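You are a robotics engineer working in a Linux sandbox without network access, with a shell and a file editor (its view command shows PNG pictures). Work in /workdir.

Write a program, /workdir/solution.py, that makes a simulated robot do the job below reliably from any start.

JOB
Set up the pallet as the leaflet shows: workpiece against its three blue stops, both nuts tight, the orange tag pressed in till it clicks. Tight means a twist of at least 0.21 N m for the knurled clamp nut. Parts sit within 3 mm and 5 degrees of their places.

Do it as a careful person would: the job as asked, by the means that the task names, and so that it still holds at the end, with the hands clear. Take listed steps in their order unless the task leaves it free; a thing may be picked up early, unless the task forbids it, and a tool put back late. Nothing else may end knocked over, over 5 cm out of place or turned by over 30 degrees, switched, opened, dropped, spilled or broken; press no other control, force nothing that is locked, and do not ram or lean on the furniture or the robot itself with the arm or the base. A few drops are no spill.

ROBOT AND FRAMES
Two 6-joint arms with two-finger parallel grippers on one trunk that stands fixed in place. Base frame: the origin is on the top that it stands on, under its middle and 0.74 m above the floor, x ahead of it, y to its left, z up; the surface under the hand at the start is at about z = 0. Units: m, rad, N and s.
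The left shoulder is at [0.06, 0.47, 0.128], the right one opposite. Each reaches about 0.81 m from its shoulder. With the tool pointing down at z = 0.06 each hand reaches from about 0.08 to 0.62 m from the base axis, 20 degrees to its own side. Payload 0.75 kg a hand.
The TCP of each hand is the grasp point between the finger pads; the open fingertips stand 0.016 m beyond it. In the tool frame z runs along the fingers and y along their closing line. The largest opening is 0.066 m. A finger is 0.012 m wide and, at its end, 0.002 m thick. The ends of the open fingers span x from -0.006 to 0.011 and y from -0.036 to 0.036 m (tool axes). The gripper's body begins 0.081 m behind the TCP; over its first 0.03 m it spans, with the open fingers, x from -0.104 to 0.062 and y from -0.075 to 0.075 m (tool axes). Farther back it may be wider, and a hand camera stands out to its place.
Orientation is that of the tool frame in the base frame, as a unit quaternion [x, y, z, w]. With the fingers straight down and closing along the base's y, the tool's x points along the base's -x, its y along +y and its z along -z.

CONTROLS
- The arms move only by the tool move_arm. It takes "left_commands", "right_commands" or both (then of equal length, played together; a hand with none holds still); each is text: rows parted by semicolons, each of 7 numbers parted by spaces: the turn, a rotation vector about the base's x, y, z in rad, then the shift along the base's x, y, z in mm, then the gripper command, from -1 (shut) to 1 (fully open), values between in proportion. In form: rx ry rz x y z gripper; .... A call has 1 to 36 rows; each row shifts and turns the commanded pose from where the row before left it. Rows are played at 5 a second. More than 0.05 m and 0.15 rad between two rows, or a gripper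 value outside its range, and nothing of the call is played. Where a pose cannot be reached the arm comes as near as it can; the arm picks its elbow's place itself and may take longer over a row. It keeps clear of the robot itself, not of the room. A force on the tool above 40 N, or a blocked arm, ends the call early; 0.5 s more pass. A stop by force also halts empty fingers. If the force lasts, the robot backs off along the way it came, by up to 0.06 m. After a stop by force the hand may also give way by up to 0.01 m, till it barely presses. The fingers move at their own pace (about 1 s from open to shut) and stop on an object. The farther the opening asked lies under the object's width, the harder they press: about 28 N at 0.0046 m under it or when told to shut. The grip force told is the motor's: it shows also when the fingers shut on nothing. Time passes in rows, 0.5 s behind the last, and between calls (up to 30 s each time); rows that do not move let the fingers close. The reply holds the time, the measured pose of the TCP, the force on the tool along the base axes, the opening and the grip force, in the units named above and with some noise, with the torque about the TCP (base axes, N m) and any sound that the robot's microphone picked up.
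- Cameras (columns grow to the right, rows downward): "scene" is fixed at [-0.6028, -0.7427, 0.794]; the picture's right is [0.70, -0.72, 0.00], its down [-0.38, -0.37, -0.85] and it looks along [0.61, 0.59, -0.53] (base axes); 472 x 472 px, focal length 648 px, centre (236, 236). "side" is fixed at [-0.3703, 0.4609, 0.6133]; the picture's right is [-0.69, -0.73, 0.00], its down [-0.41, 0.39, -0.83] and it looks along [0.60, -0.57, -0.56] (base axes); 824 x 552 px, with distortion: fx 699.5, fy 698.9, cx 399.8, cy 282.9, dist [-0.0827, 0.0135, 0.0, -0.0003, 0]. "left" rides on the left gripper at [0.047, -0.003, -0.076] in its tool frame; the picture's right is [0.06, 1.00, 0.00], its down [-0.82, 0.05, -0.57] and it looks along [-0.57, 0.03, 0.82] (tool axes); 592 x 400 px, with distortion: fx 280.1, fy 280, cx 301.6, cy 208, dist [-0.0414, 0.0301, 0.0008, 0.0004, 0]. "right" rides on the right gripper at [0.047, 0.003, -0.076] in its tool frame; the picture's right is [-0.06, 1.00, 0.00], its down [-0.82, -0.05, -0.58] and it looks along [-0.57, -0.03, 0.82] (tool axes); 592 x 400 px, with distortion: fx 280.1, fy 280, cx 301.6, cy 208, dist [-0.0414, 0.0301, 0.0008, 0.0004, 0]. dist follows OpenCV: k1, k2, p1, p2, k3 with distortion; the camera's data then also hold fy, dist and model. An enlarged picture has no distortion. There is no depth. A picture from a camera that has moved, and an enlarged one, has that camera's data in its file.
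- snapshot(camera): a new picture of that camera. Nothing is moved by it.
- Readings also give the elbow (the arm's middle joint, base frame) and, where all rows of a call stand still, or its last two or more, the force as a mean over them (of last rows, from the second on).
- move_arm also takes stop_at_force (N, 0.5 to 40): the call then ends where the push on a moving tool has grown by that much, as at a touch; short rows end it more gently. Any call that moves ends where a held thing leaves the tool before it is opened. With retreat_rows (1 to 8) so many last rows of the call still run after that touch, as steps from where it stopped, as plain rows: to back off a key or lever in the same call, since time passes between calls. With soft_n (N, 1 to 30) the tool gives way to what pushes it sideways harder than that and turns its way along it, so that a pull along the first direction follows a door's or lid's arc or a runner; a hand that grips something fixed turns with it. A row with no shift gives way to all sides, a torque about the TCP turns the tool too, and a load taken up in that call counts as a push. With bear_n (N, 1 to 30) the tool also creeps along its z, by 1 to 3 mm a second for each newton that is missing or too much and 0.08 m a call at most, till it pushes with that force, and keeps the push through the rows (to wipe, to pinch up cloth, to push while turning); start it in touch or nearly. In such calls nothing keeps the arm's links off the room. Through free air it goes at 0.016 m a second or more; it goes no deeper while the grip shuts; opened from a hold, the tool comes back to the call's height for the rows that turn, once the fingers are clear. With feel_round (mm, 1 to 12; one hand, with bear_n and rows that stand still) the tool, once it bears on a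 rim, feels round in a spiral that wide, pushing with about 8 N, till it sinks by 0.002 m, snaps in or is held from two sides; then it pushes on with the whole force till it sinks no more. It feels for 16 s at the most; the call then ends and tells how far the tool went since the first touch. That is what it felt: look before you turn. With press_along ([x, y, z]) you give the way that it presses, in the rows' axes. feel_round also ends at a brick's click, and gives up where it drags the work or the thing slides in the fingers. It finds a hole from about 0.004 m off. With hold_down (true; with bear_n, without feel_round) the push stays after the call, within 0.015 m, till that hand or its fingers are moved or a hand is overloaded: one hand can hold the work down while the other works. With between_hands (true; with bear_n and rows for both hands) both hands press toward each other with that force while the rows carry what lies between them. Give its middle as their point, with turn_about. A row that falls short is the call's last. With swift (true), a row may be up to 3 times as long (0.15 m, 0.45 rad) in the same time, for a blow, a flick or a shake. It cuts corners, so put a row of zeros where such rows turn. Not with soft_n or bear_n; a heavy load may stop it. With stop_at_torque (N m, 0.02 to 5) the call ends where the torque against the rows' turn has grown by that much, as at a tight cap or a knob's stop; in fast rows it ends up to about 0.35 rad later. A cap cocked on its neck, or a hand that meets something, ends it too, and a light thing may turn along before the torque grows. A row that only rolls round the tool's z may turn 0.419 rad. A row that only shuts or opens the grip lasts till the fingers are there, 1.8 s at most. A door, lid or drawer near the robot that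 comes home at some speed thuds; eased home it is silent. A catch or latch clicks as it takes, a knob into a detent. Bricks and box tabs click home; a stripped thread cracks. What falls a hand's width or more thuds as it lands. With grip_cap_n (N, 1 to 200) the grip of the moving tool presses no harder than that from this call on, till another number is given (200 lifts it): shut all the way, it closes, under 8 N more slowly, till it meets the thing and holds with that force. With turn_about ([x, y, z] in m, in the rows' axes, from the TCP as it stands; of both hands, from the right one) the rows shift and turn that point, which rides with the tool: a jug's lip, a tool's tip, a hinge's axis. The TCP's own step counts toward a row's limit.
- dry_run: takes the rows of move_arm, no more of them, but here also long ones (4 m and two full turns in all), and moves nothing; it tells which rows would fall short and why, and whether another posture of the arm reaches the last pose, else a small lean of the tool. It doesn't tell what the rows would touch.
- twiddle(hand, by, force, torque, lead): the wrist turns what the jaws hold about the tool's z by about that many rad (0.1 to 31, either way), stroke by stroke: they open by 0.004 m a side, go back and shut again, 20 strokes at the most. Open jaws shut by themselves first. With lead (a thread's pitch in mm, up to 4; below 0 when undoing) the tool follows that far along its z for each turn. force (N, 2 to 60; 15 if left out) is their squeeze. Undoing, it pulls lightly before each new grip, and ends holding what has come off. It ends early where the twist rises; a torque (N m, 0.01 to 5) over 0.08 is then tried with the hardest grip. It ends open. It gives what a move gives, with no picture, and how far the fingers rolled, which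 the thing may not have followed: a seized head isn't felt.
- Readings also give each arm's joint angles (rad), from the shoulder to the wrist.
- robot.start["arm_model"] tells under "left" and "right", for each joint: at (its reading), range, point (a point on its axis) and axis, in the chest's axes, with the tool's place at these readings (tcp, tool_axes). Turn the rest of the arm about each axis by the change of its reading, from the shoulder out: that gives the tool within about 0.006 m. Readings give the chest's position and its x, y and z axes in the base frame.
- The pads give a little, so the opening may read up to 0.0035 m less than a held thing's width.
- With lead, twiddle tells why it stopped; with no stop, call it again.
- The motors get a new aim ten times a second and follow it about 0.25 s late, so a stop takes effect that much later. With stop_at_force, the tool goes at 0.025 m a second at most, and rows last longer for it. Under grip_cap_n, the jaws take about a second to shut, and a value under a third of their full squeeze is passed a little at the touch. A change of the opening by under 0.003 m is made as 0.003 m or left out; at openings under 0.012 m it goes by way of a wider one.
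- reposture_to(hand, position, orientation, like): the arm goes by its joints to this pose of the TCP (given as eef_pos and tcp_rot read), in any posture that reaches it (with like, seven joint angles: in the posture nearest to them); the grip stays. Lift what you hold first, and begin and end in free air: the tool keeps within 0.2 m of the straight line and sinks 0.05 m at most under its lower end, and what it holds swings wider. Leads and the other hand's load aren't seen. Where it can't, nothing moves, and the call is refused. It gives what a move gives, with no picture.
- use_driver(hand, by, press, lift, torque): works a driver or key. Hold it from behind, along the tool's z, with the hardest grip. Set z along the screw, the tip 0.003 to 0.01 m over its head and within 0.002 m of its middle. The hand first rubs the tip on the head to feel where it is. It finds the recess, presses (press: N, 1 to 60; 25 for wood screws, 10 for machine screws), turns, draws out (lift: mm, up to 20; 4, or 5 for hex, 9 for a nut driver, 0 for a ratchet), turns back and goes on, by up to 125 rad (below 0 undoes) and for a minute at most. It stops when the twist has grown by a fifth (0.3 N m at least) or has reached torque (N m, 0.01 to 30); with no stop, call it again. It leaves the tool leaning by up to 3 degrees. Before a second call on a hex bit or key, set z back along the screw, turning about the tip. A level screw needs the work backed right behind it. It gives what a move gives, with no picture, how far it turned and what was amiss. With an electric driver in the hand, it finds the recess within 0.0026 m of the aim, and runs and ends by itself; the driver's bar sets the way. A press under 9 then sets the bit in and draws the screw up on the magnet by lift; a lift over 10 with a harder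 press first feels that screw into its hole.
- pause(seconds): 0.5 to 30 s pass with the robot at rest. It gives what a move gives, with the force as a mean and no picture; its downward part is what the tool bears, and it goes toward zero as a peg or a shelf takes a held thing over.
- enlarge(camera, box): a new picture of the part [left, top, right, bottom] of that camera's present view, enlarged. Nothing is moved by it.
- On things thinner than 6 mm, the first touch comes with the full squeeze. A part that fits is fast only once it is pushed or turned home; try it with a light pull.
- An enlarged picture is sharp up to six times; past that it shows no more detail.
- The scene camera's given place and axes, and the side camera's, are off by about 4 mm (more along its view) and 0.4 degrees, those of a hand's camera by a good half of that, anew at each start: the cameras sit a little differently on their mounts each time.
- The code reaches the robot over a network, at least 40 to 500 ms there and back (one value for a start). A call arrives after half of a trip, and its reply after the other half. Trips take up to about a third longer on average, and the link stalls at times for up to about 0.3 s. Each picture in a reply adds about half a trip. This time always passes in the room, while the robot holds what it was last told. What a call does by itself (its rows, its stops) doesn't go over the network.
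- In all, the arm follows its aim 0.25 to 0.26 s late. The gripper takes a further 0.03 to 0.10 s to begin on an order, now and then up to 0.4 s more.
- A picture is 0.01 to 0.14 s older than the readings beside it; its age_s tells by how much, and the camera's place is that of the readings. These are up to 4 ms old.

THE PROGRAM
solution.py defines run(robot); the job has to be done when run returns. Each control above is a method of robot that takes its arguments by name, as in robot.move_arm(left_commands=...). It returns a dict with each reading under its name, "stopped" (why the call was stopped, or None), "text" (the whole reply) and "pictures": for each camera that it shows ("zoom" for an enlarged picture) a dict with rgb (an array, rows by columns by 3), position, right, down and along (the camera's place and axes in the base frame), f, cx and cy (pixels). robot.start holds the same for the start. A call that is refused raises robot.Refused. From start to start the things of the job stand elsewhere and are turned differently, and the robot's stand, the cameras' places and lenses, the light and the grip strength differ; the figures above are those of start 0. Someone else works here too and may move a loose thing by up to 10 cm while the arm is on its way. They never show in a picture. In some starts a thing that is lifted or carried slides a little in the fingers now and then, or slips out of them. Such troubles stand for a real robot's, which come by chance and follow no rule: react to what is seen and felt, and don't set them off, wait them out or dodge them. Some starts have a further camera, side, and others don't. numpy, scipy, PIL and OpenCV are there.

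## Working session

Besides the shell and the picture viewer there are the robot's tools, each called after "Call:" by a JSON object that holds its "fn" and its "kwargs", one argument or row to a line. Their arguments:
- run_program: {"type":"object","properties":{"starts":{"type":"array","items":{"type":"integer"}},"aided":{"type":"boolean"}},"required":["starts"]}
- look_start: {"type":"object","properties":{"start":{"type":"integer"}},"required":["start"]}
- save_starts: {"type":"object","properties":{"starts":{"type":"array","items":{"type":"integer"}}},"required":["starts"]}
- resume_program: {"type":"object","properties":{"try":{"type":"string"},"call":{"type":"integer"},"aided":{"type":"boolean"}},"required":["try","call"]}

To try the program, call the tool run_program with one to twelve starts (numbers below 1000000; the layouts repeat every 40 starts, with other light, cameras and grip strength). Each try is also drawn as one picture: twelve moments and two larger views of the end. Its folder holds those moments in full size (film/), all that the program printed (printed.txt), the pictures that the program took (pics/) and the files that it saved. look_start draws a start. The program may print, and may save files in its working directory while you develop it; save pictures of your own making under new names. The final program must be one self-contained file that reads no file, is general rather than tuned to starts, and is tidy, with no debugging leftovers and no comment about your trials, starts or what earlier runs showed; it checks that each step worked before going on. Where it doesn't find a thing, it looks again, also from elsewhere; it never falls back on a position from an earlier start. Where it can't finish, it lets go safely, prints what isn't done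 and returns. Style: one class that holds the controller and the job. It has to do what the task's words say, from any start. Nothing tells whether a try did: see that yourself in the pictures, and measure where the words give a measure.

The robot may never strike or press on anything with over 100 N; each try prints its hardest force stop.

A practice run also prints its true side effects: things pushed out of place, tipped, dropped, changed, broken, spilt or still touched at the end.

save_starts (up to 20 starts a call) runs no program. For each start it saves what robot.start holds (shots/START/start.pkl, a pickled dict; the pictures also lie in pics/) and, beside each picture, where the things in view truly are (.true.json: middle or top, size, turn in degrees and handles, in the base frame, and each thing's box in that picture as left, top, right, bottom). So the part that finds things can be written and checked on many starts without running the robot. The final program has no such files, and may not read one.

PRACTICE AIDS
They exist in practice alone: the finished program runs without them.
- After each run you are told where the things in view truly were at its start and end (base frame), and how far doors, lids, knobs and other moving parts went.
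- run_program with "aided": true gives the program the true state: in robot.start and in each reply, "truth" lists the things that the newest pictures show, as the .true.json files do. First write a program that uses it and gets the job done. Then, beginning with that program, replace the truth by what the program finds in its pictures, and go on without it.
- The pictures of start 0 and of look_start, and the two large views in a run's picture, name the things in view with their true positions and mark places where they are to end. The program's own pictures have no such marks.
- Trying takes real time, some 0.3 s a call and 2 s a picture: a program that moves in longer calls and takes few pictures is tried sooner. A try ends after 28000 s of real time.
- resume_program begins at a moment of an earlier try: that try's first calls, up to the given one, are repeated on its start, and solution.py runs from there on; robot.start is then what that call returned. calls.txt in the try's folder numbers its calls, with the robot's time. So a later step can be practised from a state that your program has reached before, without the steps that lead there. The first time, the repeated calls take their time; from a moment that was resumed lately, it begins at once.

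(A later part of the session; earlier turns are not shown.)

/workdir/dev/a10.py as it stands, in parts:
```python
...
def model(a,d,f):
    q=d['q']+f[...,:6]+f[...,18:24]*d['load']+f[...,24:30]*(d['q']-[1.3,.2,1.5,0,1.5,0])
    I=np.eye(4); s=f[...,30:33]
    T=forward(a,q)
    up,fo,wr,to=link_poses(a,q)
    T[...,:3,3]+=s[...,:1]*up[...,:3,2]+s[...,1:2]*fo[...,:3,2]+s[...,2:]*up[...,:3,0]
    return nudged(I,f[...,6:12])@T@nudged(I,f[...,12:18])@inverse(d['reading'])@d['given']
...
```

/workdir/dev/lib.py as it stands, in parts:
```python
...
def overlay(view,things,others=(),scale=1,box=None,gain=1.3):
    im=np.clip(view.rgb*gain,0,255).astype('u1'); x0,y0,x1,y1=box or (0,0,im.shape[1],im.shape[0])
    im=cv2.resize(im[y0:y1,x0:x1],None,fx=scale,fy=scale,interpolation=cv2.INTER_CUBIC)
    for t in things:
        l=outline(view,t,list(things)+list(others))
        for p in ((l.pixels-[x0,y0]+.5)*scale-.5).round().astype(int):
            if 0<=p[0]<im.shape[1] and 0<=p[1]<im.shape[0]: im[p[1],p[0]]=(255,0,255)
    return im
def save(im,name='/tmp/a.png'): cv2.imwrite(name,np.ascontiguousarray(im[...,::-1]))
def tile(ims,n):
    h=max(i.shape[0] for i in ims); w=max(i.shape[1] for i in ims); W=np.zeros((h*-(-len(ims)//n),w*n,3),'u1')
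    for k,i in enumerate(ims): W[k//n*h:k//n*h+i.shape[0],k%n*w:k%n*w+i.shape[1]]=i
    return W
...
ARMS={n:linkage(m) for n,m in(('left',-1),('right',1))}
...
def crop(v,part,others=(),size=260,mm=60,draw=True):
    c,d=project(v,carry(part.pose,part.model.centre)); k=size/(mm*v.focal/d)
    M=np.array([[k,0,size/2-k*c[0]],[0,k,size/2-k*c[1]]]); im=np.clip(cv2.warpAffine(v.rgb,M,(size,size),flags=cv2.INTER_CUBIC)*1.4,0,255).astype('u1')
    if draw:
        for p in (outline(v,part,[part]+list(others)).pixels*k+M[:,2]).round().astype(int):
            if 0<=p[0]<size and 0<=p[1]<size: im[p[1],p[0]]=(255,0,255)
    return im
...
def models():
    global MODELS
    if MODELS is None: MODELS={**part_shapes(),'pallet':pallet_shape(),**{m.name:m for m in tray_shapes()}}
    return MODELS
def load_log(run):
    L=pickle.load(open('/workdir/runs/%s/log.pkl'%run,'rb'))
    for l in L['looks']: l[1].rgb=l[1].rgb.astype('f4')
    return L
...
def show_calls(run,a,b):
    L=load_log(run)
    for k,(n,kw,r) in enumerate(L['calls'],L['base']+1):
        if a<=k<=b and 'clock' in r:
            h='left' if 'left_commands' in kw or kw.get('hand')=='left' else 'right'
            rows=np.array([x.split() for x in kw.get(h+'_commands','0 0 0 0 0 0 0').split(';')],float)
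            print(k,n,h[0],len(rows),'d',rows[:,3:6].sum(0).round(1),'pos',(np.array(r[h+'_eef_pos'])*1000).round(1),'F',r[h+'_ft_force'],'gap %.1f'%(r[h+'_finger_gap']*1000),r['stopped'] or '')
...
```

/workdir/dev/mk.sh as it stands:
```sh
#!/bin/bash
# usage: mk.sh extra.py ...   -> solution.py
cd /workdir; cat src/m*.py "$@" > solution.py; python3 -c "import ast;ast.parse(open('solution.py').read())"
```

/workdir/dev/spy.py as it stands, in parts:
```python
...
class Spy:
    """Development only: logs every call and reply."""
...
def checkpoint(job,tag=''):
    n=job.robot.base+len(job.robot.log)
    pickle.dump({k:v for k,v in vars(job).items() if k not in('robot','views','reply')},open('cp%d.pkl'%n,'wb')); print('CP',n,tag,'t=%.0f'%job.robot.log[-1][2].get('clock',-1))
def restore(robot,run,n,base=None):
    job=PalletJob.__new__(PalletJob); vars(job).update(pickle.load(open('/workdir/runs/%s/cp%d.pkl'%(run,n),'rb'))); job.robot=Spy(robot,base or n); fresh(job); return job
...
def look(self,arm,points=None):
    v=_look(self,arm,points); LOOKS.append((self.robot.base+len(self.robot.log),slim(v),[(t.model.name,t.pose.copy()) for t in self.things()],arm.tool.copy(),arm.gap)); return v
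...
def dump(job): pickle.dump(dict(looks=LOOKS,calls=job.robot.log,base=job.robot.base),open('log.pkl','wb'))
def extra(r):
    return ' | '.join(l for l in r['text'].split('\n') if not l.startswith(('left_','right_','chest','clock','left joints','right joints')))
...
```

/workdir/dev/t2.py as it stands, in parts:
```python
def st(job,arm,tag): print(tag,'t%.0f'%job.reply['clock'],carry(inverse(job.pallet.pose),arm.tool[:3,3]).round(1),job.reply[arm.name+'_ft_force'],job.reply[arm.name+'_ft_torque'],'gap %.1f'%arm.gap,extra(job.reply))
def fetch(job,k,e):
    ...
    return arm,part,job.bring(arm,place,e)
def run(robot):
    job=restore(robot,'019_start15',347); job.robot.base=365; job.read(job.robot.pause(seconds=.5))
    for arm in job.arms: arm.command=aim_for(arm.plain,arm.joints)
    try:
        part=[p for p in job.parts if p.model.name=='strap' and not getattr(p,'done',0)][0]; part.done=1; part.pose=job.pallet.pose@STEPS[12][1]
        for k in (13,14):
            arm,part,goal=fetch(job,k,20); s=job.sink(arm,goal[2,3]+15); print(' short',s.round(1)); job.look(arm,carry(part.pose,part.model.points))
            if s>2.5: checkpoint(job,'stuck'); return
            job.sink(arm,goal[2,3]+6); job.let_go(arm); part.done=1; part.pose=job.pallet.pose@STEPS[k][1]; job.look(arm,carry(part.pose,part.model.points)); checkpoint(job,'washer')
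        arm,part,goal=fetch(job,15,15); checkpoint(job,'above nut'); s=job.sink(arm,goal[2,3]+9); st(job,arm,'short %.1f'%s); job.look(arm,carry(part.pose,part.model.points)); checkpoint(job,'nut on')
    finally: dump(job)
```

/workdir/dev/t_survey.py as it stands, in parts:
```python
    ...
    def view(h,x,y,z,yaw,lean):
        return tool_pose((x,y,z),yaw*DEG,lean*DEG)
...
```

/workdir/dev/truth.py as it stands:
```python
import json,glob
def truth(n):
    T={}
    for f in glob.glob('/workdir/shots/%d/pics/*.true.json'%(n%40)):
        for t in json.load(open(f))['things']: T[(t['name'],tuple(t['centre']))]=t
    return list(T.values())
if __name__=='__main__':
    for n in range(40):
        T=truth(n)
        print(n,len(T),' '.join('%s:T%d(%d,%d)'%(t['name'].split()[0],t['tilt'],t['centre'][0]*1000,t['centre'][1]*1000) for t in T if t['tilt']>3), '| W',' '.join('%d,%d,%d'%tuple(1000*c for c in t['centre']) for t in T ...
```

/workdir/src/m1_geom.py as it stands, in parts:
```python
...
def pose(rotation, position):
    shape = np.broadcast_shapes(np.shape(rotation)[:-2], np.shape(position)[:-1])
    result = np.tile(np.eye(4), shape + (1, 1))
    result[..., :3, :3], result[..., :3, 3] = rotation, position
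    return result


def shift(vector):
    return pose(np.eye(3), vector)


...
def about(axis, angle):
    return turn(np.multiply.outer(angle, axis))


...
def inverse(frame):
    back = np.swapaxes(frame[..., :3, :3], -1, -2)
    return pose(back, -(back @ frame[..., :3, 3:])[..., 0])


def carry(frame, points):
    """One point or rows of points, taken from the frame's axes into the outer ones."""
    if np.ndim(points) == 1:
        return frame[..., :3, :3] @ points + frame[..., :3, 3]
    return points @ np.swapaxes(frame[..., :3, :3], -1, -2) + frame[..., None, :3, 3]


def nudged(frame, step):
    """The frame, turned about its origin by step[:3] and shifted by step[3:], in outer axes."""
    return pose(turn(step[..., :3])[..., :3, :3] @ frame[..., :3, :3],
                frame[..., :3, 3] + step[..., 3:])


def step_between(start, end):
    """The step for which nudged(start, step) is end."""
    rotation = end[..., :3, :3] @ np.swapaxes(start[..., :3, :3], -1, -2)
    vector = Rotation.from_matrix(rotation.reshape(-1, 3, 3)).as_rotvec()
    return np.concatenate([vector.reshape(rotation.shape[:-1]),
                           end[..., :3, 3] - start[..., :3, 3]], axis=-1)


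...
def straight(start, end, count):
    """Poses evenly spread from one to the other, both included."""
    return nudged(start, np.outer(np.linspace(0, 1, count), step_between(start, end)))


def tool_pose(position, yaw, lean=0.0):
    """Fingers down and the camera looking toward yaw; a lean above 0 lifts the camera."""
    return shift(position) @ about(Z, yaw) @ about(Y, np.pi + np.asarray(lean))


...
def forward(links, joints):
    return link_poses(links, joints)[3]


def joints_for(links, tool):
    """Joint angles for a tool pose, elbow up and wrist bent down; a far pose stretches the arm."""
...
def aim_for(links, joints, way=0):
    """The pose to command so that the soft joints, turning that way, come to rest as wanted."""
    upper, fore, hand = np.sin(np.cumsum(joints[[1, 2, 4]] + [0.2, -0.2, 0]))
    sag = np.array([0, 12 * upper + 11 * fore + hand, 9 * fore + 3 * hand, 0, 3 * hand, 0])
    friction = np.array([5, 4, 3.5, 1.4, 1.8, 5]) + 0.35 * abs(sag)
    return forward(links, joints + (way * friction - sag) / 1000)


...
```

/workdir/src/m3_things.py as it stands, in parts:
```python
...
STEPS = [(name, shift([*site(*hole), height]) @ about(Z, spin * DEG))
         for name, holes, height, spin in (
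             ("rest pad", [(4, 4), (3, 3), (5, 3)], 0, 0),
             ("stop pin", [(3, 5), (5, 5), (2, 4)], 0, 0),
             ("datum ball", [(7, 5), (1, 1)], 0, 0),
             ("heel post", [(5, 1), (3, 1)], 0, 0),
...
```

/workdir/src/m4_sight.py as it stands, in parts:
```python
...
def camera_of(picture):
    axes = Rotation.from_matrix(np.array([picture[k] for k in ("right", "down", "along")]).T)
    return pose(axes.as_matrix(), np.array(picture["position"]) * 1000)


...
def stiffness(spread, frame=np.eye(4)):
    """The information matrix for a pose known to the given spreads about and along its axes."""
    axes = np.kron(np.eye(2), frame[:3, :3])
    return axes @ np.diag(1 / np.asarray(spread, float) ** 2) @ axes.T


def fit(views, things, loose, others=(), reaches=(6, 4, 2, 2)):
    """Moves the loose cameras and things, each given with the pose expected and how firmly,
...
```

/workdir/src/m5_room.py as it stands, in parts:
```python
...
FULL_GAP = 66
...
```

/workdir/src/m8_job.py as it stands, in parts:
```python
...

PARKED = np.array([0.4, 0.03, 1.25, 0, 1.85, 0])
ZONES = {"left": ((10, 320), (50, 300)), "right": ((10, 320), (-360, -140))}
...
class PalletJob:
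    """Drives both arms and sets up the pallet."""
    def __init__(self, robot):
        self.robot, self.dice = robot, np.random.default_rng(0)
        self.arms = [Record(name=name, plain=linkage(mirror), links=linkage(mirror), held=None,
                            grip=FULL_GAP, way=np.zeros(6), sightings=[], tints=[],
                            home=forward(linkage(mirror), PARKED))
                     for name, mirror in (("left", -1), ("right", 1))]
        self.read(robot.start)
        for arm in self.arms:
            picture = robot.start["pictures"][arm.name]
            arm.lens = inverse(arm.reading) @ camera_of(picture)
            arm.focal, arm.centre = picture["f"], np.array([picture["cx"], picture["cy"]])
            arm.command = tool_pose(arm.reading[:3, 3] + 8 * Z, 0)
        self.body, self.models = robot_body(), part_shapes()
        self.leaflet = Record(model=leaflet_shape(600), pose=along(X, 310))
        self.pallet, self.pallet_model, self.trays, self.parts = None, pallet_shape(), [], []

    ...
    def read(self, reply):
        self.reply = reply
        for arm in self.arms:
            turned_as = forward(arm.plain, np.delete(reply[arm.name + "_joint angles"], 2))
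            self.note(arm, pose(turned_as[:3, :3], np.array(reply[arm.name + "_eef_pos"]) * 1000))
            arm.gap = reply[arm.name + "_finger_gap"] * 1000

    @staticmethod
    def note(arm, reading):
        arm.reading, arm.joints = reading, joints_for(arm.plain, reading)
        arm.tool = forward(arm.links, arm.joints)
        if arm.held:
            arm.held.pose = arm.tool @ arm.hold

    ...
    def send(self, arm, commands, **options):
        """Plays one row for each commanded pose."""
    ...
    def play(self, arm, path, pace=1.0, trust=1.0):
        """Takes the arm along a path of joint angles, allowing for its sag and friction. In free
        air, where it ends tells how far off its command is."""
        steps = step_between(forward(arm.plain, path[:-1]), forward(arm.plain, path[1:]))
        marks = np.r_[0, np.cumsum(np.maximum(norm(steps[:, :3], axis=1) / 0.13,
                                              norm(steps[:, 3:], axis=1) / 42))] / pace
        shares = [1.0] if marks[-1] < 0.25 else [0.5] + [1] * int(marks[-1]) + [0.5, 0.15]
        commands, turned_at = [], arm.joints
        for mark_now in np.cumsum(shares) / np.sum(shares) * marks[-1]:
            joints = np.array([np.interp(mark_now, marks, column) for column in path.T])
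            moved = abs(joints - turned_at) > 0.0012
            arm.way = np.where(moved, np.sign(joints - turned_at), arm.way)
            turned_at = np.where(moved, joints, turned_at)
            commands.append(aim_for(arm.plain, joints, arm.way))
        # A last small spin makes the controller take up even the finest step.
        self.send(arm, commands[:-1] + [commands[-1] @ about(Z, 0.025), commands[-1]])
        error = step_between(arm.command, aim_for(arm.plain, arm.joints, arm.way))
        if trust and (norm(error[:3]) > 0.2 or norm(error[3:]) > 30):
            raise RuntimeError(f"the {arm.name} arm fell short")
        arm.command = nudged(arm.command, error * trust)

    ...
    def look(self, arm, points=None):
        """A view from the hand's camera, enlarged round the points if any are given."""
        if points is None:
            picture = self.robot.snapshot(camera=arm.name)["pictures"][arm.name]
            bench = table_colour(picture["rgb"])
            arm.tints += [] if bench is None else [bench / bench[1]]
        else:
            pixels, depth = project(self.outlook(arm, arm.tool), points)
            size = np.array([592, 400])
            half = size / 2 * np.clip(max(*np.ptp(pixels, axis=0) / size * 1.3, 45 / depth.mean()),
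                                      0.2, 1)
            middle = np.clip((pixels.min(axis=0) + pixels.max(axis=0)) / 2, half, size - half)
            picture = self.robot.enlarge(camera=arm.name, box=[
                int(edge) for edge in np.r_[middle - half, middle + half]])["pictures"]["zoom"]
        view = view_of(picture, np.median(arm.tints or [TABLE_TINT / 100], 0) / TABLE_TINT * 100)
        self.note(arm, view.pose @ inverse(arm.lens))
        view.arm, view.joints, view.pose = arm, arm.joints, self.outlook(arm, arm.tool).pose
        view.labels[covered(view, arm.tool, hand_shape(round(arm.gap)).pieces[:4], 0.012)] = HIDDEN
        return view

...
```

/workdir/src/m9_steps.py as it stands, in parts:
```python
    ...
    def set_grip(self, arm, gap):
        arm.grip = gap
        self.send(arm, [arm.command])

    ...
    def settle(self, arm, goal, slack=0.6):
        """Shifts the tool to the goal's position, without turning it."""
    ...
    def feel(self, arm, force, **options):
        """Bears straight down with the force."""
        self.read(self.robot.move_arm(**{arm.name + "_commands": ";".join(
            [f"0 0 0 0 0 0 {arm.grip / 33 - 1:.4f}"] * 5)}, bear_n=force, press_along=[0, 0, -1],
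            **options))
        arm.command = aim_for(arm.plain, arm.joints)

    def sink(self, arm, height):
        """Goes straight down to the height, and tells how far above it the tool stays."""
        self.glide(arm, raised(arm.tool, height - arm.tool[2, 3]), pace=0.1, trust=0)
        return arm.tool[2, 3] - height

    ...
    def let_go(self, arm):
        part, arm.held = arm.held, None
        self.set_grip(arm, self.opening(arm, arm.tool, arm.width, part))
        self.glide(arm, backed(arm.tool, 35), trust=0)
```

```bash
cd /workdir; python3 - <<'E'
p='src/m8_job.py'; s=open(p).read()
s=s.replace('''                            grip=FULL_GAP, way=np.zeros(6), sightings=[], tints=[],
''','''                            grip=FULL_GAP, way=np.zeros(6), sightings=[], tints=[], bias=np.zeros(3),
''')
s=s.replace('''            arm.lens = inverse(arm.reading) @ camera_of(picture)
''','''            arm.lens = pose((inverse(arm.reading) @ camera_of(picture))[:3, :3],
                            LENS_PLACE * [1, arm.plain.mirror, 1])
''')
s=s.replace('''            self.note(arm, pose(turned_as[:3, :3], np.array(reply[arm.name + "_eef_pos"]) * 1000))
''','''            self.note(arm, pose(turned_as[:3, :3],
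                                np.array(reply[arm.name + "_eef_pos"]) * 1000 + arm.bias))
''')
s=s.replace('''        self.note(arm, view.pose @ inverse(arm.lens))
''','''        reading = view.pose @ inverse(arm.lens)
        arm.bias = arm.bias + (reading - arm.reading)[:3, 3] / 2
        self.note(arm, reading)
''')
s=s.replace('''PARKED = ''','''LENS_PLACE = np.array([47.0, 2.9, -75.7])
PARKED = ''',1)
open(p,'w').write(s)
E
sed -i 's/for arm in job.arms: arm.command=aim_for(arm.plain,arm.joints)/for arm in job.arms: arm.command=aim_for(arm.plain,arm.joints)/; s/job.robot.base=365; /job.robot.base=365; [setattr(a,"bias",np.zeros(3)) for a in job.arms]; /' dev/t2.py; dev/mk.sh dev/spy.py dev/t2.py
```

```text
(no output)
```

Call:
{"fn": "resume_program", "kwargs": {
  "try": "020_start15",
  "call": 365
}}

```text
start 15: the program ran to its end; ended at 530 s after 25 calls; force stops 0; side effects: washer is still touched; picture: runs/025_start15/film.png
truly, at the start (base frame, m): grid pallet middle [0.145, -0.04, 0.047], turned -90.0 degrees; rest pad middle [0.106, 0.221, 0.022], turned -90.0 degrees; rest pad middle [0.106, 0.175, 0.022], turned -90.0 degrees; rest pad middle [0.106, 0.129, 0.022], turned -90.0 degrees; stop pin middle [0.278, 0.171, 0.022], turned -34.0 degrees; stop pin middle [0.198, 0.175, 0.031], turned -90.0 degrees; stop pin middle [0.198, 0.129, 0.031], turned -90.0 degrees; heel post middle [0.244, 0.221, 0.038], turned -90.0 degrees; heel post middle [0.244, 0.175, 0.038], turned -90.0 degrees; datum ball middle [0.16, 0.254, 0.022], turned -75.0 degrees; datum ball middle [0.152, 0.175, 0.031], turned -90.0 degrees; aluminium workpiece middle [0.206, -0.318, 0.025], turned -102.0 degrees; strap clamp middle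 [0.115, -0.252, 0.019], turned -96.0 degrees; thick washer middle [0.05, -0.213, 0.023], turned -96.0 degrees; strap clamp middle [0.111, -0.292, 0.019], turned -96.0 degrees; thick washer middle [0.039, -0.316, 0.023], turned -96.0 degrees
truly, at the end (base frame, m): grid pallet middle [0.145, -0.04, 0.047], turned -90.0 degrees; rest pad middle [0.145, -0.07, 0.026], turned 140.0 degrees; stop pin middle [0.206, -0.07, 0.035], turned -33.0 degrees; stop pin middle [0.206, -0.01, 0.035], turned 68.0 degrees; heel post middle [0.085, -0.07, 0.042], turned 142.0 degrees; heel post middle [0.085, -0.01, 0.042], turned -7.0 degrees; datum ball middle [0.085, 0.05, 0.035], turned -100.0 degrees; datum ball middle [0.262, -0.048, 0.008], turned 95.0 degrees; aluminium workpiece middle [0.169, -0.037, 0.051], turned -90.0 degrees; strap clamp middle [0.114, -0.071, 0.069], turned -90.0 degrees; thick washer middle [0.116, -0.07, 0.096], turned -8.0 degrees; strap clamp middle [0.114, -0.01, 0.069], turned -90.0 degrees; thick washer middle [0.039, -0.316, 0.023], turned -96.0 degrees; knurled clamp nut middle [0.17, -0.203, 0.022], turned 50.0 degrees; knurled clamp nut middle [0.101, -0.325, 0.022], turned -96.0 degrees; data tag middle [0.163, 0.089, 0.01], turned 180.0 degrees
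washer [  53.5 -212.    22.6]
 take [-0.6  0.7  0.1] [ 1.7 -0.3  0.7] [-0.2 -0.8 -0.6] [-0.1  0.5 -0.8]
washer right gap 24.6 hold err [-0.11  0.83  0.63 -0.63 -1.48  0.02] sup 0.67
 tilt 0.1 [-1.6  0.9 -5.9] [-0.4  0.2  0. ] [-0.9  0.3 -2.8] [-0.5  0.5  0.8] [-0.1 -0.8 -1.2] [0.5 0.1 1.2] [0.  0.4 0.3]
 short 3.7
CP 390 stuck t=-1
```

```bash
cd /workdir; rm -f /tmp/a.png; cat > /tmp/v.py <<'E'
exec(open('/workdir/dev/lib.py').read())
R=sys.argv[1]
show_calls(R,378,395)
L=load_log(R)['looks']
for l in L[3:]: print(l[0],l[3][:3,3],[p for n,p in l[2] if n=='washer'][0][:3,3],l[3][:3,0], l[1].focal)
print(([p for n,p in l[2] if n=='pallet'][0]@STEPS[13][1])[:3,3])
ims=[]
for l in L[-4:]:
    T=[Record(model=models()[nm],pose=p) for nm,p in l[2] if nm in('pallet','washer')]
    pal=[t for t in T if t.model.name=='pallet'][0]
    O=[Record(model=models()[nm],pose=p) for nm,p in l[2] if nm in models() and nm!='pallet']
    p0=pal.pose; fit([l[1]],[pal],[(pal,pal.pose,stiffness([0.01]*3+[3]*3))],O,(8,4,2,2)); print(step_between(p0,pal.pose)*[57,57,57,1,1,1],pal.support,pal.shown,carry(pal.pose,np.array([30,-30,70.])))
    ims.append(overlay(l[1],T,O))
save(np.hstack([crop(l[1],T[0],size=400,mm=40),ims[-1]]))
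E
python3 /tmp/v.py 025_start15
```

```text
378 move_arm r 15 d [ 65.5 137.5  70. ] pos [114.4 -72.7 138.4] F [-0.1, -2.5, -1.0] gap 24.4 
381 move_arm r 4 d [ -3.   -1.5 -22.6] pos [115.2 -71.9 119.5] F [0.2, 0.9, 0.5] gap 24.4 
383 move_arm r 4 d [-0.9  0.7 -6.1] pos [114.3 -71.3 113.5] F [0.1, 0.0, 1.0] gap 24.4 
385 move_arm r 2 d [-0.2  0.  -2.9] pos [114.2 -71.6 109.9] F [-0.1, -0.3, 0.2] gap 24.4 
386 move_arm r 2 d [0.  3.5 4.4] pos [113.8 -70.3 111.9] F [-1.0, -2.9, -1.2] gap 24.4 
387 move_arm r 2 d [-0.5 -3.7 -4.7] pos [113.2 -71.2 109.5] F [0.0, -0.1, 0.2] gap 24.4 
388 move_arm r 2 d [4.8 2.6 4.7] pos [113.7 -71.5 110.4] F [0.1, -0.4, 0.1] gap 24.4 
389 move_arm r 5 d [ -0.4  -3.1 -11.5] pos [114.4 -71.3 106.4] F [-1.5, -0.5, 3.2] gap 24.4 
379 [120.52 -73.04 138.53] [121.52 -71.48 125.98] [ 1.    0.09 -0.02] 586.4
380 [120.52 -72.93 138.52] [120.96 -71.38 124.95] [ 1.    0.09 -0.02] 280.1
382 [121.11 -71.83 119.46] [121.92 -70.1  105.92] [1.   0.08 0.01] 280.1
384 [120.49 -71.45 113.46] [121.3  -69.66  99.93] [1.   0.08 0.01] 280.1
390 [120.35 -71.6  106.26] [121.11 -69.85  92.72] [1.   0.09 0.01] 592.7
[119.94 -69.81  74.  ]
[ 0.22 -0.01 -0.07  0.71  0.39  0.45] 0.8821469665717415 1058.8814132697123 [120.6  -69.65  94.33]
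[ 0.12  0.07 -0.16  0.37  0.62  0.1 ] 0.8884565115933171 1031.174045208007 [120.31 -69.25  94.08]
[ 0.1   0.03 -0.09  0.52  0.5   0.2 ] 0.8798281419409414 1062.6857200840182 [120.44 -69.37  94.16]
[ 0.25  0.33 -0.12  0.65  0.15  1.25] 0.7800964672809404 824.6844212557523 [120.93 -69.9   95.29]Traceback (most recent call last):
  File "/tmp/v.py", line 14, in <module>
    save(np.hstack([crop(l[1],T[0],size=400,mm=40),ims[-1]]))
         ~~~~~~~~~^^^^^^^^^^^^^^^^^^^^^^^^^^^^^^^^^^^^^^^^^^
    return _nx.concatenate(arrs, 1, dtype=dtype, casting=casting)
           ~~~~~~~~~~~~~~~^^^^^^^^^^^^^^^^^^^^^^^^^^^^^^^^^^^^^^^
ValueError: all the input array dimensions except for the concatenation axis must match exactly, but along dimension 0, the array at index 0 has size 400 and the array at index 1 has size 399
```

View /tmp/a.png

```text
The path /tmp/a.png does not exist. Please provide a valid path.
```

```bash
cd /workdir; python3 - <<'E'
s=open('dev/t2.py').read(); a=s.index('def run(')
s=s[:a]+'''def run(robot):
    job=restore(robot,'025_start15',390); job.read(job.robot.pause(seconds=.5)); arm=job.arms[1]; part=arm.held
    try:
        z=job.pallet.pose[2,3]+50+arm.tool[2,3]-part.pose[2,3]
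        for k in (13,14):
            if k==14: arm,part,goal=fetch(job,k,20); z=goal[2,3]; s=job.sink(arm,z+13); st(job,arm,'short %.1f'%s)
            if k==13 or s>3: job.feel(arm,8,feel_round=3); st(job,arm,'felt')
            job.look(arm,carry(part.pose,part.model.points))
            s=job.sink(arm,z+8); st(job,arm,'down %.1f'%s); job.let_go(arm); part.done=1; part.pose=job.pallet.pose@STEPS[k][1]; job.look(arm,carry(part.pose,part.model.points)); checkpoint(job,'washer')
        arm,part,goal=fetch(job,15,15); checkpoint(job,'above nut'); s=job.sink(arm,goal[2,3]+8); st(job,arm,'short %.1f'%s); job.look(arm,carry(part.pose,part.model.points)); checkpoint(job,'nut on')
    finally: dump(job)
'''
open('dev/t2.py','w').write(s)
E
dev/mk.sh dev/spy.py dev/t2.py
```

```text
(no output)
```

Call:
{"fn": "resume_program", "kwargs": {
  "try": "025_start15",
  "call": 390
}}

```text
start 15: the program ran to its end; ended at 611 s after 56 calls; force stops 0; side effects: clamp nut is still touched; picture: runs/026_start15/film.png
truly, at the start (base frame, m): grid pallet middle [0.145, -0.04, 0.047], turned -90.0 degrees; rest pad middle [0.106, 0.221, 0.022], turned -90.0 degrees; rest pad middle [0.106, 0.175, 0.022], turned -90.0 degrees; rest pad middle [0.106, 0.129, 0.022], turned -90.0 degrees; stop pin middle [0.278, 0.171, 0.022], turned -34.0 degrees; stop pin middle [0.198, 0.175, 0.031], turned -90.0 degrees; stop pin middle [0.198, 0.129, 0.031], turned -90.0 degrees; heel post middle [0.244, 0.221, 0.038], turned -90.0 degrees; heel post middle [0.244, 0.175, 0.038], turned -90.0 degrees; datum ball middle [0.16, 0.254, 0.022], turned -75.0 degrees; datum ball middle [0.152, 0.175, 0.031], turned -90.0 degrees; aluminium workpiece middle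 [0.206, -0.318, 0.025], turned -102.0 degrees; strap clamp middle [0.115, -0.252, 0.019], turned -96.0 degrees; thick washer middle [0.05, -0.213, 0.023], turned -96.0 degrees; strap clamp middle [0.111, -0.292, 0.019], turned -96.0 degrees; thick washer middle [0.039, -0.316, 0.023], turned -96.0 degrees
truly, at the end (base frame, m): grid pallet middle [0.145, -0.04, 0.047], turned -90.0 degrees; rest pad middle [0.145, -0.07, 0.026], turned 140.0 degrees; stop pin middle [0.205, -0.07, 0.035], turned -33.0 degrees; stop pin middle [0.205, -0.01, 0.035], turned 68.0 degrees; stop pin middle [0.175, 0.02, 0.035], turned 34.0 degrees; heel post middle [0.085, -0.07, 0.042], turned 142.0 degrees; heel post middle [0.085, -0.01, 0.042], turned -7.0 degrees; datum ball middle [0.085, 0.05, 0.035], turned -100.0 degrees; datum ball middle [0.262, -0.048, 0.008], turned 95.0 degrees; aluminium workpiece middle [0.168, -0.037, 0.051], turned -90.0 degrees; strap clamp middle [0.114, -0.07, 0.069], turned -89.0 degrees; thick washer middle [0.118, -0.125, 0.027], turned 7.0 degrees; strap clamp middle [0.114, -0.01, 0.069], turned -90.0 degrees; thick washer middle [0.115, -0.01, 0.077], turned -180.0 degrees; knurled clamp nut middle [0.115, -0.07, 0.097], turned 89.0 degrees; knurled clamp nut middle [0.101, -0.325, 0.022], turned -96.0 degrees
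felt t550 [ 32.1 -30.   62.9] [-1.1, 9.5, 7.4] [-0.03, -0.01, 0.02] gap 24.2 the right tool went since the first touch: [-0.0003, -0.001, -0.0048]
down -6.4 t552 [ 32.4 -31.   65.1] [-1.9, 11.6, -3.6] [0.14, 0.0, -0.02] gap 23.1 
CP 397 washer t=-1
washer [  42.8 -315.9   22.1]
 take [ 0.1 -0.6 -0.3]
washer right gap 23.1 hold err [-0.51  0.74  0.64 -0.45 -1.42  2.22] sup 0.79
 tilt 0.7 [ 1.7 -2.6 -4.9] [-1.6 -1.4  1.1] [ 1.1 -0.2 -0.2] [ 0.7 -0.6 -2.9] [-0.4 -0.2 -0.7]
short 0.5 t577 [-30.8 -25.6  75.7] [-0.5, -0.6, 0.4] [0.01, -0.04, -0.02] gap 23.1 
down -0.1 t579 [-30.8 -25.4  70.1] [0.1, -0.1, 0.9] [0.02, -0.01, -0.03] gap 23.1 
CP 420 washer t=-1
nut [ 174.3 -203.2   12. ]
 take [-0.1  1.5  0.2] [0.5 1.5 0.3] [ 0.2 -0.2  0.1]
nut right gap 27.3 hold err [-0.26 -0.19  0.13  0.24 -1.5   0.24] sup 0.86
 tilt 0.3 [-2.1 -1.3 -6. ] [-1.3  0.   0.5] [1.5 0.7 0.8] [ 0.  -0.7 -0.1] [-0.1 -0.2 -3.1] [-0.6 -0.2 -0.8] [-0.6  0.4  0.7] [ 0.7  0.3 -1.3] [-1.  -1.2 -0.6] [-0.2  0.3  1.1]
CP 444 above nut t=609
short 0.7 t611 [ 31.1 -30.3  85.8] [0.1, 0.5, 6.3] [-0.21, 0.01, -0.03] gap 27.3 
CP 446 nut on t=-1
```

```bash
cd /workdir; rm -f /tmp/a.png; cat > /tmp/v.py <<'E'
exec(open('/workdir/dev/lib.py').read())
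ims=[]
l=load_log('025_start15')['looks'][-1]; ims.append(l[1].rgb)
for l in load_log('026_start15')['looks']:
    if l[0] in(393,397,446): ims.append(l[1].rgb)
save(tile([cv2.resize(np.clip(i*1.3,0,255).astype('u1'),(444,300),interpolation=cv2.INTER_AREA) for i in ims],4))
for n,kw,r in load_log('026_start15')['calls'][:2]: print(n,{k:v for k,v in kw.items() if 'comm' not in k},r['clock'],r['stopped'])
E
python3 /tmp/v.py
```

```text
pause {'seconds': 0.5} 531.6 None
move_arm {'bear_n': 8, 'press_along': [0, 0, -1], 'feel_round': 3} 549.5 None
```

View /tmp/a.png

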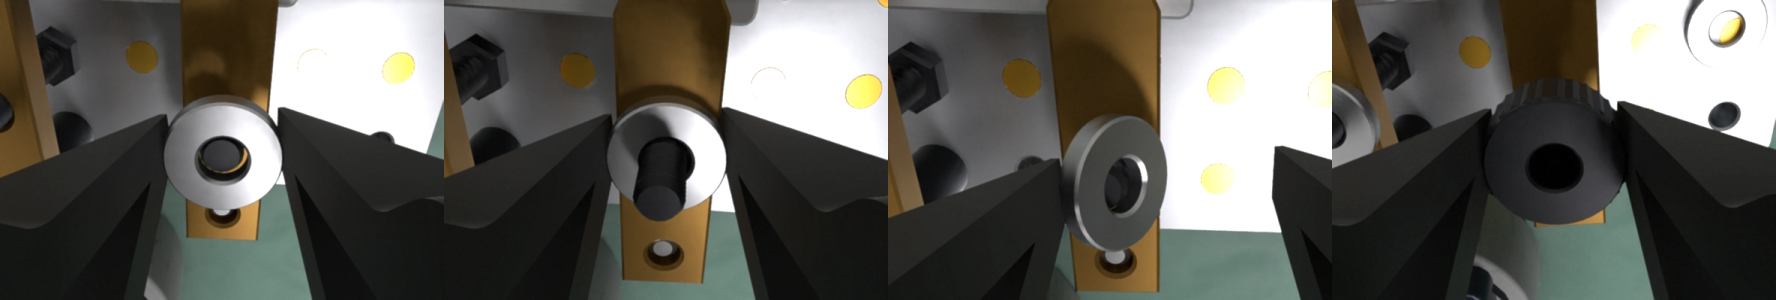

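```bash
cd /workdir
cat > /tmp/v.py <<'E'
exec(open('/workdir/dev/lib.py').read())
def track(run,h,a,b):
    L=load_log(run); lk=ARMS[h]; cmd=None; pq=None
    for k,(n,kw,r) in enumerate(L['calls'],L['base']+1):
        if 'clock' not in r or n in('snapshot','enlarge') or not a<=k<=b: continue
        q=np.delete(r[h+'_joint angles'],2); F=forward(lk,q); R=pose(F[:3,:3],np.array(r[h+'_eef_pos'])*1000); q=joints_for(lk,R)
        if cmd is None: cmd=aim_for(lk,q)
        else:
            for row in kw[h+'_commands'].split(';'): cmd=nudged(cmd,np.array(row.split(),float)[:6])
        qc=joints_for(lk,cmd); e=(qc-joints_for(lk,aim_for(lk,q)))*1000
        if pq is not None: print(k,'%2d'%len(kw[h+'_commands'].split(';')),' | '.join('%6.1f %6.1f %5.1f'%((qc-pc)[j]*1000,(q-pq)[j]*1000,e[j]) for j in(0,1,2,4)), r[h+'_ft_force'])
        pq,pc=q,qc
track('026_start15','right',398,446)
E
python3 /tmp/v.py
```

```text
400  4   52.3   51.1   1.2 |   66.8   71.0  -3.9 |    7.4    8.7  -1.7 |  -70.1  -72.7   2.5 [-0.3, -0.2, -0.1]
402  4  -11.9   -3.0  -7.7 |   43.1   43.6  -4.4 |   45.4   43.5  -0.4 |  -90.2  -90.2   2.5 [-0.3, 0.7, 0.4]
403  1    0.0   -1.8  -5.9 |    0.0   -0.3  -4.2 |    0.0    0.8  -1.1 |    0.0   -0.5   3.0 [-0.8, 0.7, 0.4]
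404  5   -2.0   -1.3  -6.5 | -111.5 -108.8  -6.9 |  -78.3  -62.1 -16.4 |  168.5  161.8   9.7 [-0.4, -0.1, -1.1]
406 16 -285.6 -294.5   2.5 |  814.8  804.8  14.0 | -1252.0 -1243.1 -23.6 |  314.8  318.4   6.4 [-1.4, -3.0, -1.0]
409  5   13.5    9.4   6.6 |   12.8   14.0  12.8 |   72.0   59.4 -11.2 |  -78.2  -79.5   7.8 [-0.7, 0.0, 0.4]
411  4  -13.9   -7.3   0.1 |  -21.2    0.5  -8.9 |   18.9   19.5 -11.8 |  -19.4  -24.9  13.3 [-0.1, 2.5, 0.1]
412  2   12.3    6.0   6.3 |   -5.9   -6.0  -8.9 |    6.7    5.0 -10.1 |   -1.9    1.8   9.6 [0.9, 3.9, -0.2]
414  2  -12.1   -3.6  -2.2 |   -0.3    0.4  -9.6 |   11.3    7.4  -6.2 |  -12.3   -8.5   5.9 [1.1, 2.5, -0.9]
415  6   -0.2   -1.2  -1.1 |   29.3    8.1  11.5 |   21.8   22.3  -6.8 |  -30.3  -28.4   4.0 [-0.5, -0.6, 0.4]
417  5   -1.1   -0.3  -1.9 |    2.7    2.0  12.3 |   13.1   16.1  -9.9 |  -16.5  -22.4   9.9 [0.1, -0.1, 0.9]
418  1    0.0   -0.3  -1.6 |    0.0    1.3  11.0 |    0.0   -1.3  -8.6 |    0.0    2.1   7.9 [0.3, -0.4, -0.3]
419  5  -12.1  -14.3   0.5 |  -44.2  -26.2  -7.0 |  -92.0  -76.6 -23.8 |  106.9  102.9  11.9 [-0.3, 0.1, -1.3]
421 22 -195.2 -180.3 -14.4 | -481.6 -503.0   7.4 |  878.5  858.5  -4.8 | -389.7 -384.6   6.8 [0.0, -0.6, 1.5]
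423  5   -8.8  -15.1  -8.1 |   51.0   53.1   5.4 |   43.5   40.1  -1.9 |  -97.3  -95.2   4.7 [0.1, -0.1, 0.7]
425  4   15.8    5.3   2.5 |   47.9   45.2   8.0 |   26.8   31.8  -7.3 |  -75.5  -82.0  11.2 [0.2, -0.2, 0.8]
426  2    2.0    3.2   1.3 |    2.4    2.9   7.6 |  -15.4   -3.2 -19.5 |    4.0    6.3   8.8 [-1.0, -0.2, 0.0]
427  2    0.5    1.3   0.4 |    3.8    5.4   6.0 |   -5.8   -7.8 -17.6 |    3.2    4.3   7.7 [-0.9, -1.1, 0.1]
428  1    0.0    3.8  -3.4 |    0.0    0.3   5.7 |    0.0   -1.2 -16.3 |    0.0   -1.0   8.8 [-0.6, -1.5, 0.2]
429  5    3.6    1.8  -1.6 |  -90.0  -76.1  -8.1 |  -55.9  -55.7 -15.7 |  127.7  131.9   4.6 [0.5, 0.5, -1.4]
431  9  250.8  250.4  -1.1 |  252.9  231.5  17.5 | -598.6 -585.0 -28.2 |  354.1  346.5  12.3 [-0.1, -1.9, -0.9]
434  5  -13.4   -4.9  -9.6 |   19.6   20.9  16.2 |   59.0   44.5 -13.8 |  -68.5  -72.4  16.3 [0.3, -0.2, 0.0]
436  4   12.7    1.0   2.1 |    0.3    1.6  14.8 |   20.5   20.4 -13.9 |  -22.0  -22.0  16.3 [0.2, 0.8, -0.7]
437  2    2.6    8.1  -3.4 |   -0.8    1.3  12.7 |   -0.3   -0.9 -13.3 |    4.7    6.5  14.4 [0.2, 0.1, -1.1]
438  2  -12.4   -4.2 -11.6 |    2.9    2.8  12.8 |  -19.3   -7.1 -25.5 |    4.9    2.3  17.0 [-0.6, -2.0, -1.5]
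440  2   -0.6   -1.7 -10.5 |    1.6    0.7  13.7 |   21.7    7.4 -11.2 |  -14.0  -10.1  13.1 [-0.2, 1.1, 0.2]
441  2   10.9   -0.2   0.6 |   -0.3    1.8  11.5 |    2.6    2.7 -11.3 |   -2.8   -1.5  11.8 [0.4, -0.1, -0.7]
442  2    1.2    3.2  -1.4 |    0.7   -0.7  12.9 |  -15.9   -6.0 -21.2 |    6.4    9.7   8.4 [-0.2, -2.0, -0.5]
443  2  -11.2   -3.6  -9.0 |    2.5    3.6  11.9 |    0.0   -2.6 -18.6 |   -5.4   -5.0   8.1 [-0.1, -2.4, -0.9]
444  2   11.4    1.5   0.9 |  -21.7   -3.6  -6.3 |   19.3   11.0 -10.3 |   -4.0   -8.4  12.5 [-0.5, 2.9, -1.2]
445  6   -0.0    0.5   0.4 |   27.3    8.2  12.9 |   19.2   17.4  -8.5 |  -28.2  -27.6  11.9 [0.1, 0.5, 6.3]
```

```bash
cd /workdir; cp dev/t2.py dev/t2_nut.py; cat > dev/t3.py <<'E'
def run(robot):
    job=PalletJob(Spy(robot)); rng=np.random.default_rng(1); out={}
    for arm,p in zip(job.arms,((130,20,170),(130,-70,170))):
        job.play(arm,joints_for(arm.plain,straight(arm.tool,tool_pose(p,np.pi/2*-arm.plain.mirror*-1),8)))
        base=arm.tool.copy()
        for var in('kick','none','hold','ease','kickfirst'):
            E=[]
            for i in range(14):
                goal=pose(arm.reading[:3,:3],base[:3,3]+rng.normal(size=3)*1.0)
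                q=joints_for(arm.plain,goal); moved=abs(q-arm.joints)>.0012; arm.way=np.where(moved,np.sign(q-arm.joints),arm.way)
                c=aim_for(arm.plain,q,arm.way); mid=aim_for(arm.plain,q,0*arm.way); q0=arm.joints
                job.send(arm,{'kick':[c@about(Z,.025),c],'none':[c],'hold':[c,c,c],'ease':[mid,c,c],'kickfirst':[mid@about(Z,.025),mid,c]}[var])
                err=step_between(arm.command,aim_for(arm.plain,arm.joints,arm.way)); arm.command=nudged(arm.command,err*(.8 if i<2 else .4))
                E.append(np.r_[arm.reading[:3,3]-goal[:3,3],((arm.joints-q)*arm.way*1000)[[0,1,2,4]]])
            E=np.array(E)[2:]; print(arm.name,var,'rms',np.sqrt((E[:,:3]**2).mean(0)).round(2),'over',E[:,3:].mean(0).round(1),'sd',E[:,3:].std(0).round(1))
        job.play(arm,joints_for(arm.plain,straight(arm.tool,arm.home,8)))
    dump(job)
E
dev/mk.sh dev/spy.py dev/t3.py
```

```text
(no output)
```

Call:
{"fn": "run_program", "kwargs": {
  "starts": [10]
}}

```text
start 10: the program ran to its end; ended at 174 s after 144 calls; force stops 0; side effects: none; picture: runs/027_start10/film.png
truly, at the start (base frame, m): grid pallet middle [0.145, -0.04, 0.047], turned -90.0 degrees; rest pad middle [0.071, 0.241, 0.013], turned -107.0 degrees; rest pad middle [0.106, 0.175, 0.022], turned -90.0 degrees; rest pad middle [0.106, 0.129, 0.022], turned -90.0 degrees; stop pin middle [0.277, 0.244, 0.022], turned 45.0 degrees; stop pin middle [0.198, 0.175, 0.031], turned -90.0 degrees; stop pin middle [0.198, 0.129, 0.031], turned -90.0 degrees; heel post middle [0.244, 0.221, 0.038], turned -90.0 degrees; heel post middle [0.244, 0.175, 0.038], turned -90.0 degrees; datum ball middle [0.177, 0.253, 0.022], turned 138.0 degrees; datum ball middle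 [0.152, 0.175, 0.031], turned -90.0 degrees; aluminium workpiece middle [0.211, -0.298, 0.025], turned 101.0 degrees; strap clamp middle [0.108, -0.255, 0.019], turned -87.0 degrees; thick washer middle [0.038, -0.227, 0.023], turned -87.0 degrees; strap clamp middle [0.11, -0.295, 0.019], turned -87.0 degrees; thick washer middle [0.043, -0.331, 0.023], turned -87.0 degrees
truly, at the end (base frame, m): grid pallet middle [0.145, -0.04, 0.047], turned -90.0 degrees; rest pad middle [0.071, 0.241, 0.013], turned -107.0 degrees; rest pad middle [0.106, 0.175, 0.022], turned -90.0 degrees; rest pad middle [0.106, 0.129, 0.022], turned -90.0 degrees; stop pin middle [0.277, 0.244, 0.022], turned 45.0 degrees; stop pin middle [0.198, 0.175, 0.031], turned -90.0 degrees; stop pin middle [0.198, 0.129, 0.031], turned -90.0 degrees; heel post middle [0.244, 0.221, 0.038], turned -90.0 degrees; heel post middle [0.244, 0.175, 0.038], turned -90.0 degrees; datum ball middle [0.177, 0.253, 0.022], turned 138.0 degrees; datum ball middle [0.152, 0.175, 0.031], turned -90.0 degrees; aluminium workpiece middle [0.211, -0.298, 0.025], turned 101.0 degrees; strap clamp middle [0.108, -0.255, 0.019], turned -87.0 degrees; thick washer middle [0.038, -0.227, 0.023], turned -87.0 degrees; strap clamp middle [0.11, -0.295, 0.019], turned -87.0 degrees; thick washer middle [0.043, -0.331, 0.023], turned -87.0 degrees
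left kick rms [0.51 0.52 0.91] over [-0.3 -2.2 -0.5  0.5] sd [1.  1.6 3.3 3.3]
left none rms [0.83 0.54 0.92] over [-0.6 -1.2 -1.4 -0.4] sd [1.4 3.1 4.2 5.5]
left hold rms [0.64 0.71 0.55] over [-0.6 -1.6 -2.3 -1.5] sd [1.4 2.  2.6 3. ]
left ease rms [0.8  0.8  0.95] over [-0.9 -1.4 -1.4  1.2] sd [1.6 2.4 2.6 4.7]
left kickfirst rms [0.79 0.67 1.38] over [-1.3 -2.6 -0.3  3.3] sd [1.1 1.7 3.9 3.7]
right kick rms [0.63 0.8  0.68] over [1.2 0.5 2.5 3.5] sd [1.3 1.8 3.  2.8]
right none rms [0.64 0.97 1.17] over [ 0.4 -1.1 -0.4  2.5] sd [1.7 2.7 2.8 4. ]
right hold rms [0.48 0.46 0.6 ] over [ 0.5 -0.6 -1.  -0. ] sd [1.1 0.9 1.9 2.6]
right ease rms [0.47 0.36 0.84] over [0.  0.1 1.4 1.5] sd [1.2 1.8 2.5 3.7]
right kickfirst rms [0.59 0.67 0.99] over [ 0.4 -0.6  0.9  3.1] sd [1.7 2.  3.2 2.9]
```

```bash
cd /workdir; python3 - <<'E'
p='src/m8_job.py'; s=open(p).read()
a=s.index("        # A last small spin"); b=s.index("        error = step_between(arm.command")
s=s[:a]+"        self.send(arm, commands + commands[-1:] * (2 if pace < 1 else 1))\n"+s[b:]
open(p,'w').write(s)
s=open('dev/t2_nut.py').read(); a=s.index('def run(')
s=s[:a]+'''def run(robot):
    job=restore(robot,'026_start15',446); job.read(job.robot.pause(seconds=.5)); arm=job.arms[1]; part=arm.held
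    try:
        print(extra(job.reply),job.reply['text'][-300:]); arm.held=None
        for i in range(5):
            job.read(job.robot.twiddle(hand='right',by=12.5,lead=1.5,torque=.3,force=15)); st(job,arm,'tw'); print(arm.joints.round(2)); job.look(arm,carry(part.pose,part.model.points))
            if job.reply['stopped']: break
    finally: dump(job)
'''
open('dev/t2.py','w').write(s)
E
dev/mk.sh dev/spy.py dev/t2.py
```

```text
(no output)
```

Call:
{"fn": "resume_program", "kwargs": {
  "try": "026_start15",
  "call": 446
}}

```text
start 15: the program ran to its end; ended at 794 s after 9 calls; force stops 0; side effects: none; picture: runs/028_start15/film.png
truly, at the start (base frame, m): grid pallet middle [0.145, -0.04, 0.047], turned -90.0 degrees; rest pad middle [0.106, 0.221, 0.022], turned -90.0 degrees; rest pad middle [0.106, 0.175, 0.022], turned -90.0 degrees; rest pad middle [0.106, 0.129, 0.022], turned -90.0 degrees; stop pin middle [0.278, 0.171, 0.022], turned -34.0 degrees; stop pin middle [0.198, 0.175, 0.031], turned -90.0 degrees; stop pin middle [0.198, 0.129, 0.031], turned -90.0 degrees; heel post middle [0.244, 0.221, 0.038], turned -90.0 degrees; heel post middle [0.244, 0.175, 0.038], turned -90.0 degrees; datum ball middle [0.16, 0.254, 0.022], turned -75.0 degrees; datum ball middle [0.152, 0.175, 0.031], turned -90.0 degrees; aluminium workpiece middle [0.206, -0.318, 0.025], turned -102.0 degrees; strap clamp middle [0.115, -0.252, 0.019], turned -96.0 degrees; thick washer middle [0.05, -0.213, 0.023], turned -96.0 degrees; strap clamp middle [0.111, -0.292, 0.019], turned -96.0 degrees; thick washer middle [0.039, -0.316, 0.023], turned -96.0 degrees
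truly, at the end (base frame, m): grid pallet middle [0.145, -0.04, 0.047], turned -90.0 degrees; rest pad middle [0.145, -0.07, 0.026], turned 140.0 degrees; rest pad middle [0.145, -0.01, 0.026], turned 20.0 degrees; stop pin middle [0.205, -0.07, 0.035], turned -33.0 degrees; stop pin middle [0.205, -0.01, 0.035], turned 69.0 degrees; stop pin middle [0.175, 0.02, 0.035], turned 34.0 degrees; heel post middle [0.085, -0.07, 0.042], turned 142.0 degrees; heel post middle [0.085, -0.01, 0.042], turned -7.0 degrees; datum ball middle [0.085, 0.05, 0.035], turned -100.0 degrees; datum ball middle [0.262, -0.048, 0.008], turned 95.0 degrees; aluminium workpiece middle [0.168, -0.038, 0.051], turned -90.0 degrees; strap clamp middle [0.114, -0.07, 0.069], turned -89.0 degrees; thick washer middle [0.118, -0.125, 0.027], turned 7.0 degrees; strap clamp middle [0.114, -0.01, 0.069], turned -90.0 degrees; thick washer middle [0.115, -0.01, 0.077], turned 180.0 degrees; knurled clamp nut middle [0.115, -0.07, 0.088], turned 93.0 degrees
 right_ft_torque: [-0.22, -0.01, -0.03]
right_finger_gap: 0.0273
right_grip_force: 28.9
right_joint angles: [1.428, 0.201, 0.0, 1.712, 0.019, 1.22, -1.712]
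right_elbow: [0.0771, -0.3529, 0.4099]
chest position: [-0.0001, -0.0001, 0.1281]
chest axes: [[1.0, 0.0, 0.0], [0.0, 1.0, 0.0], [0.0, 0.0, 1.0]]
tw t654 [ 32.9 -29.   80. ] [0.1, -0.7, -0.8] [0.02, 0.03, 0.02] gap 42.7 fingers rolled: 12.497 | strokes: 5
[1.42 0.21 1.72 0.01 1.22 1.31]
tw t705 [ 30.3 -31.   77.1] [0.1, -0.4, 0.2] [-0.01, 0.05, 0.01] gap 42.7 fingers rolled: 12.497 | strokes: 5
[1.43 0.22 1.72 0.01 1.21 1.22]
tw t755 [ 29.7 -30.3  72.8] [0.0, 1.1, -0.6] [0.0, 0.01, 0.03] gap 42.5 fingers rolled: 12.497 | strokes: 5
[1.43 0.22 1.73 0.01 1.19 1.11]
tw t794 [ 25.5 -28.7  70.2] [-0.3, -0.9, -0.6] [0.05, 0.03, -0.05] gap 64.2 fingers rolled: 3.281 | strokes: 4 | stopped: the twist at the wrist rose to the torque asked for
[1.43 0.25 1.7  0.01 1.21 0.31]
```

```bash
cd /workdir; python3 - <<'E'
s=open('dev/t2_nut.py').read(); a=s.index('def run(')
s=s[:a]+'''def run(robot):
    job=restore(robot,'026_start15',446,base=455); job.read(job.robot.pause(seconds=.5)); arm=job.arms[1]; part=arm.held
    try:
        arm.held=None; arm.grip=66; arm.command=aim_for(arm.plain,arm.joints); goal=job.pallet.pose@shift([30.5,-30,55+22]); job.settle(arm,goal); job.set_grip(arm,0); st(job,arm,'shut')
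        q0=arm.joints[5]; c=0
        for d in [.015]*12+[-.03]*12:
            job.send(arm,[arm.command@about(Z,d)]*2); c+=d; print('%.0f:%.0f,%.2f'%(c*1000,(arm.joints[5]-q0)*1000,job.reply['right_ft_torque'][2]),end=' ')
    finally: dump(job)
'''
open('dev/t2.py','w').write(s)
E
dev/mk.sh dev/spy.py dev/t2.py
```

```text
(no output)
```

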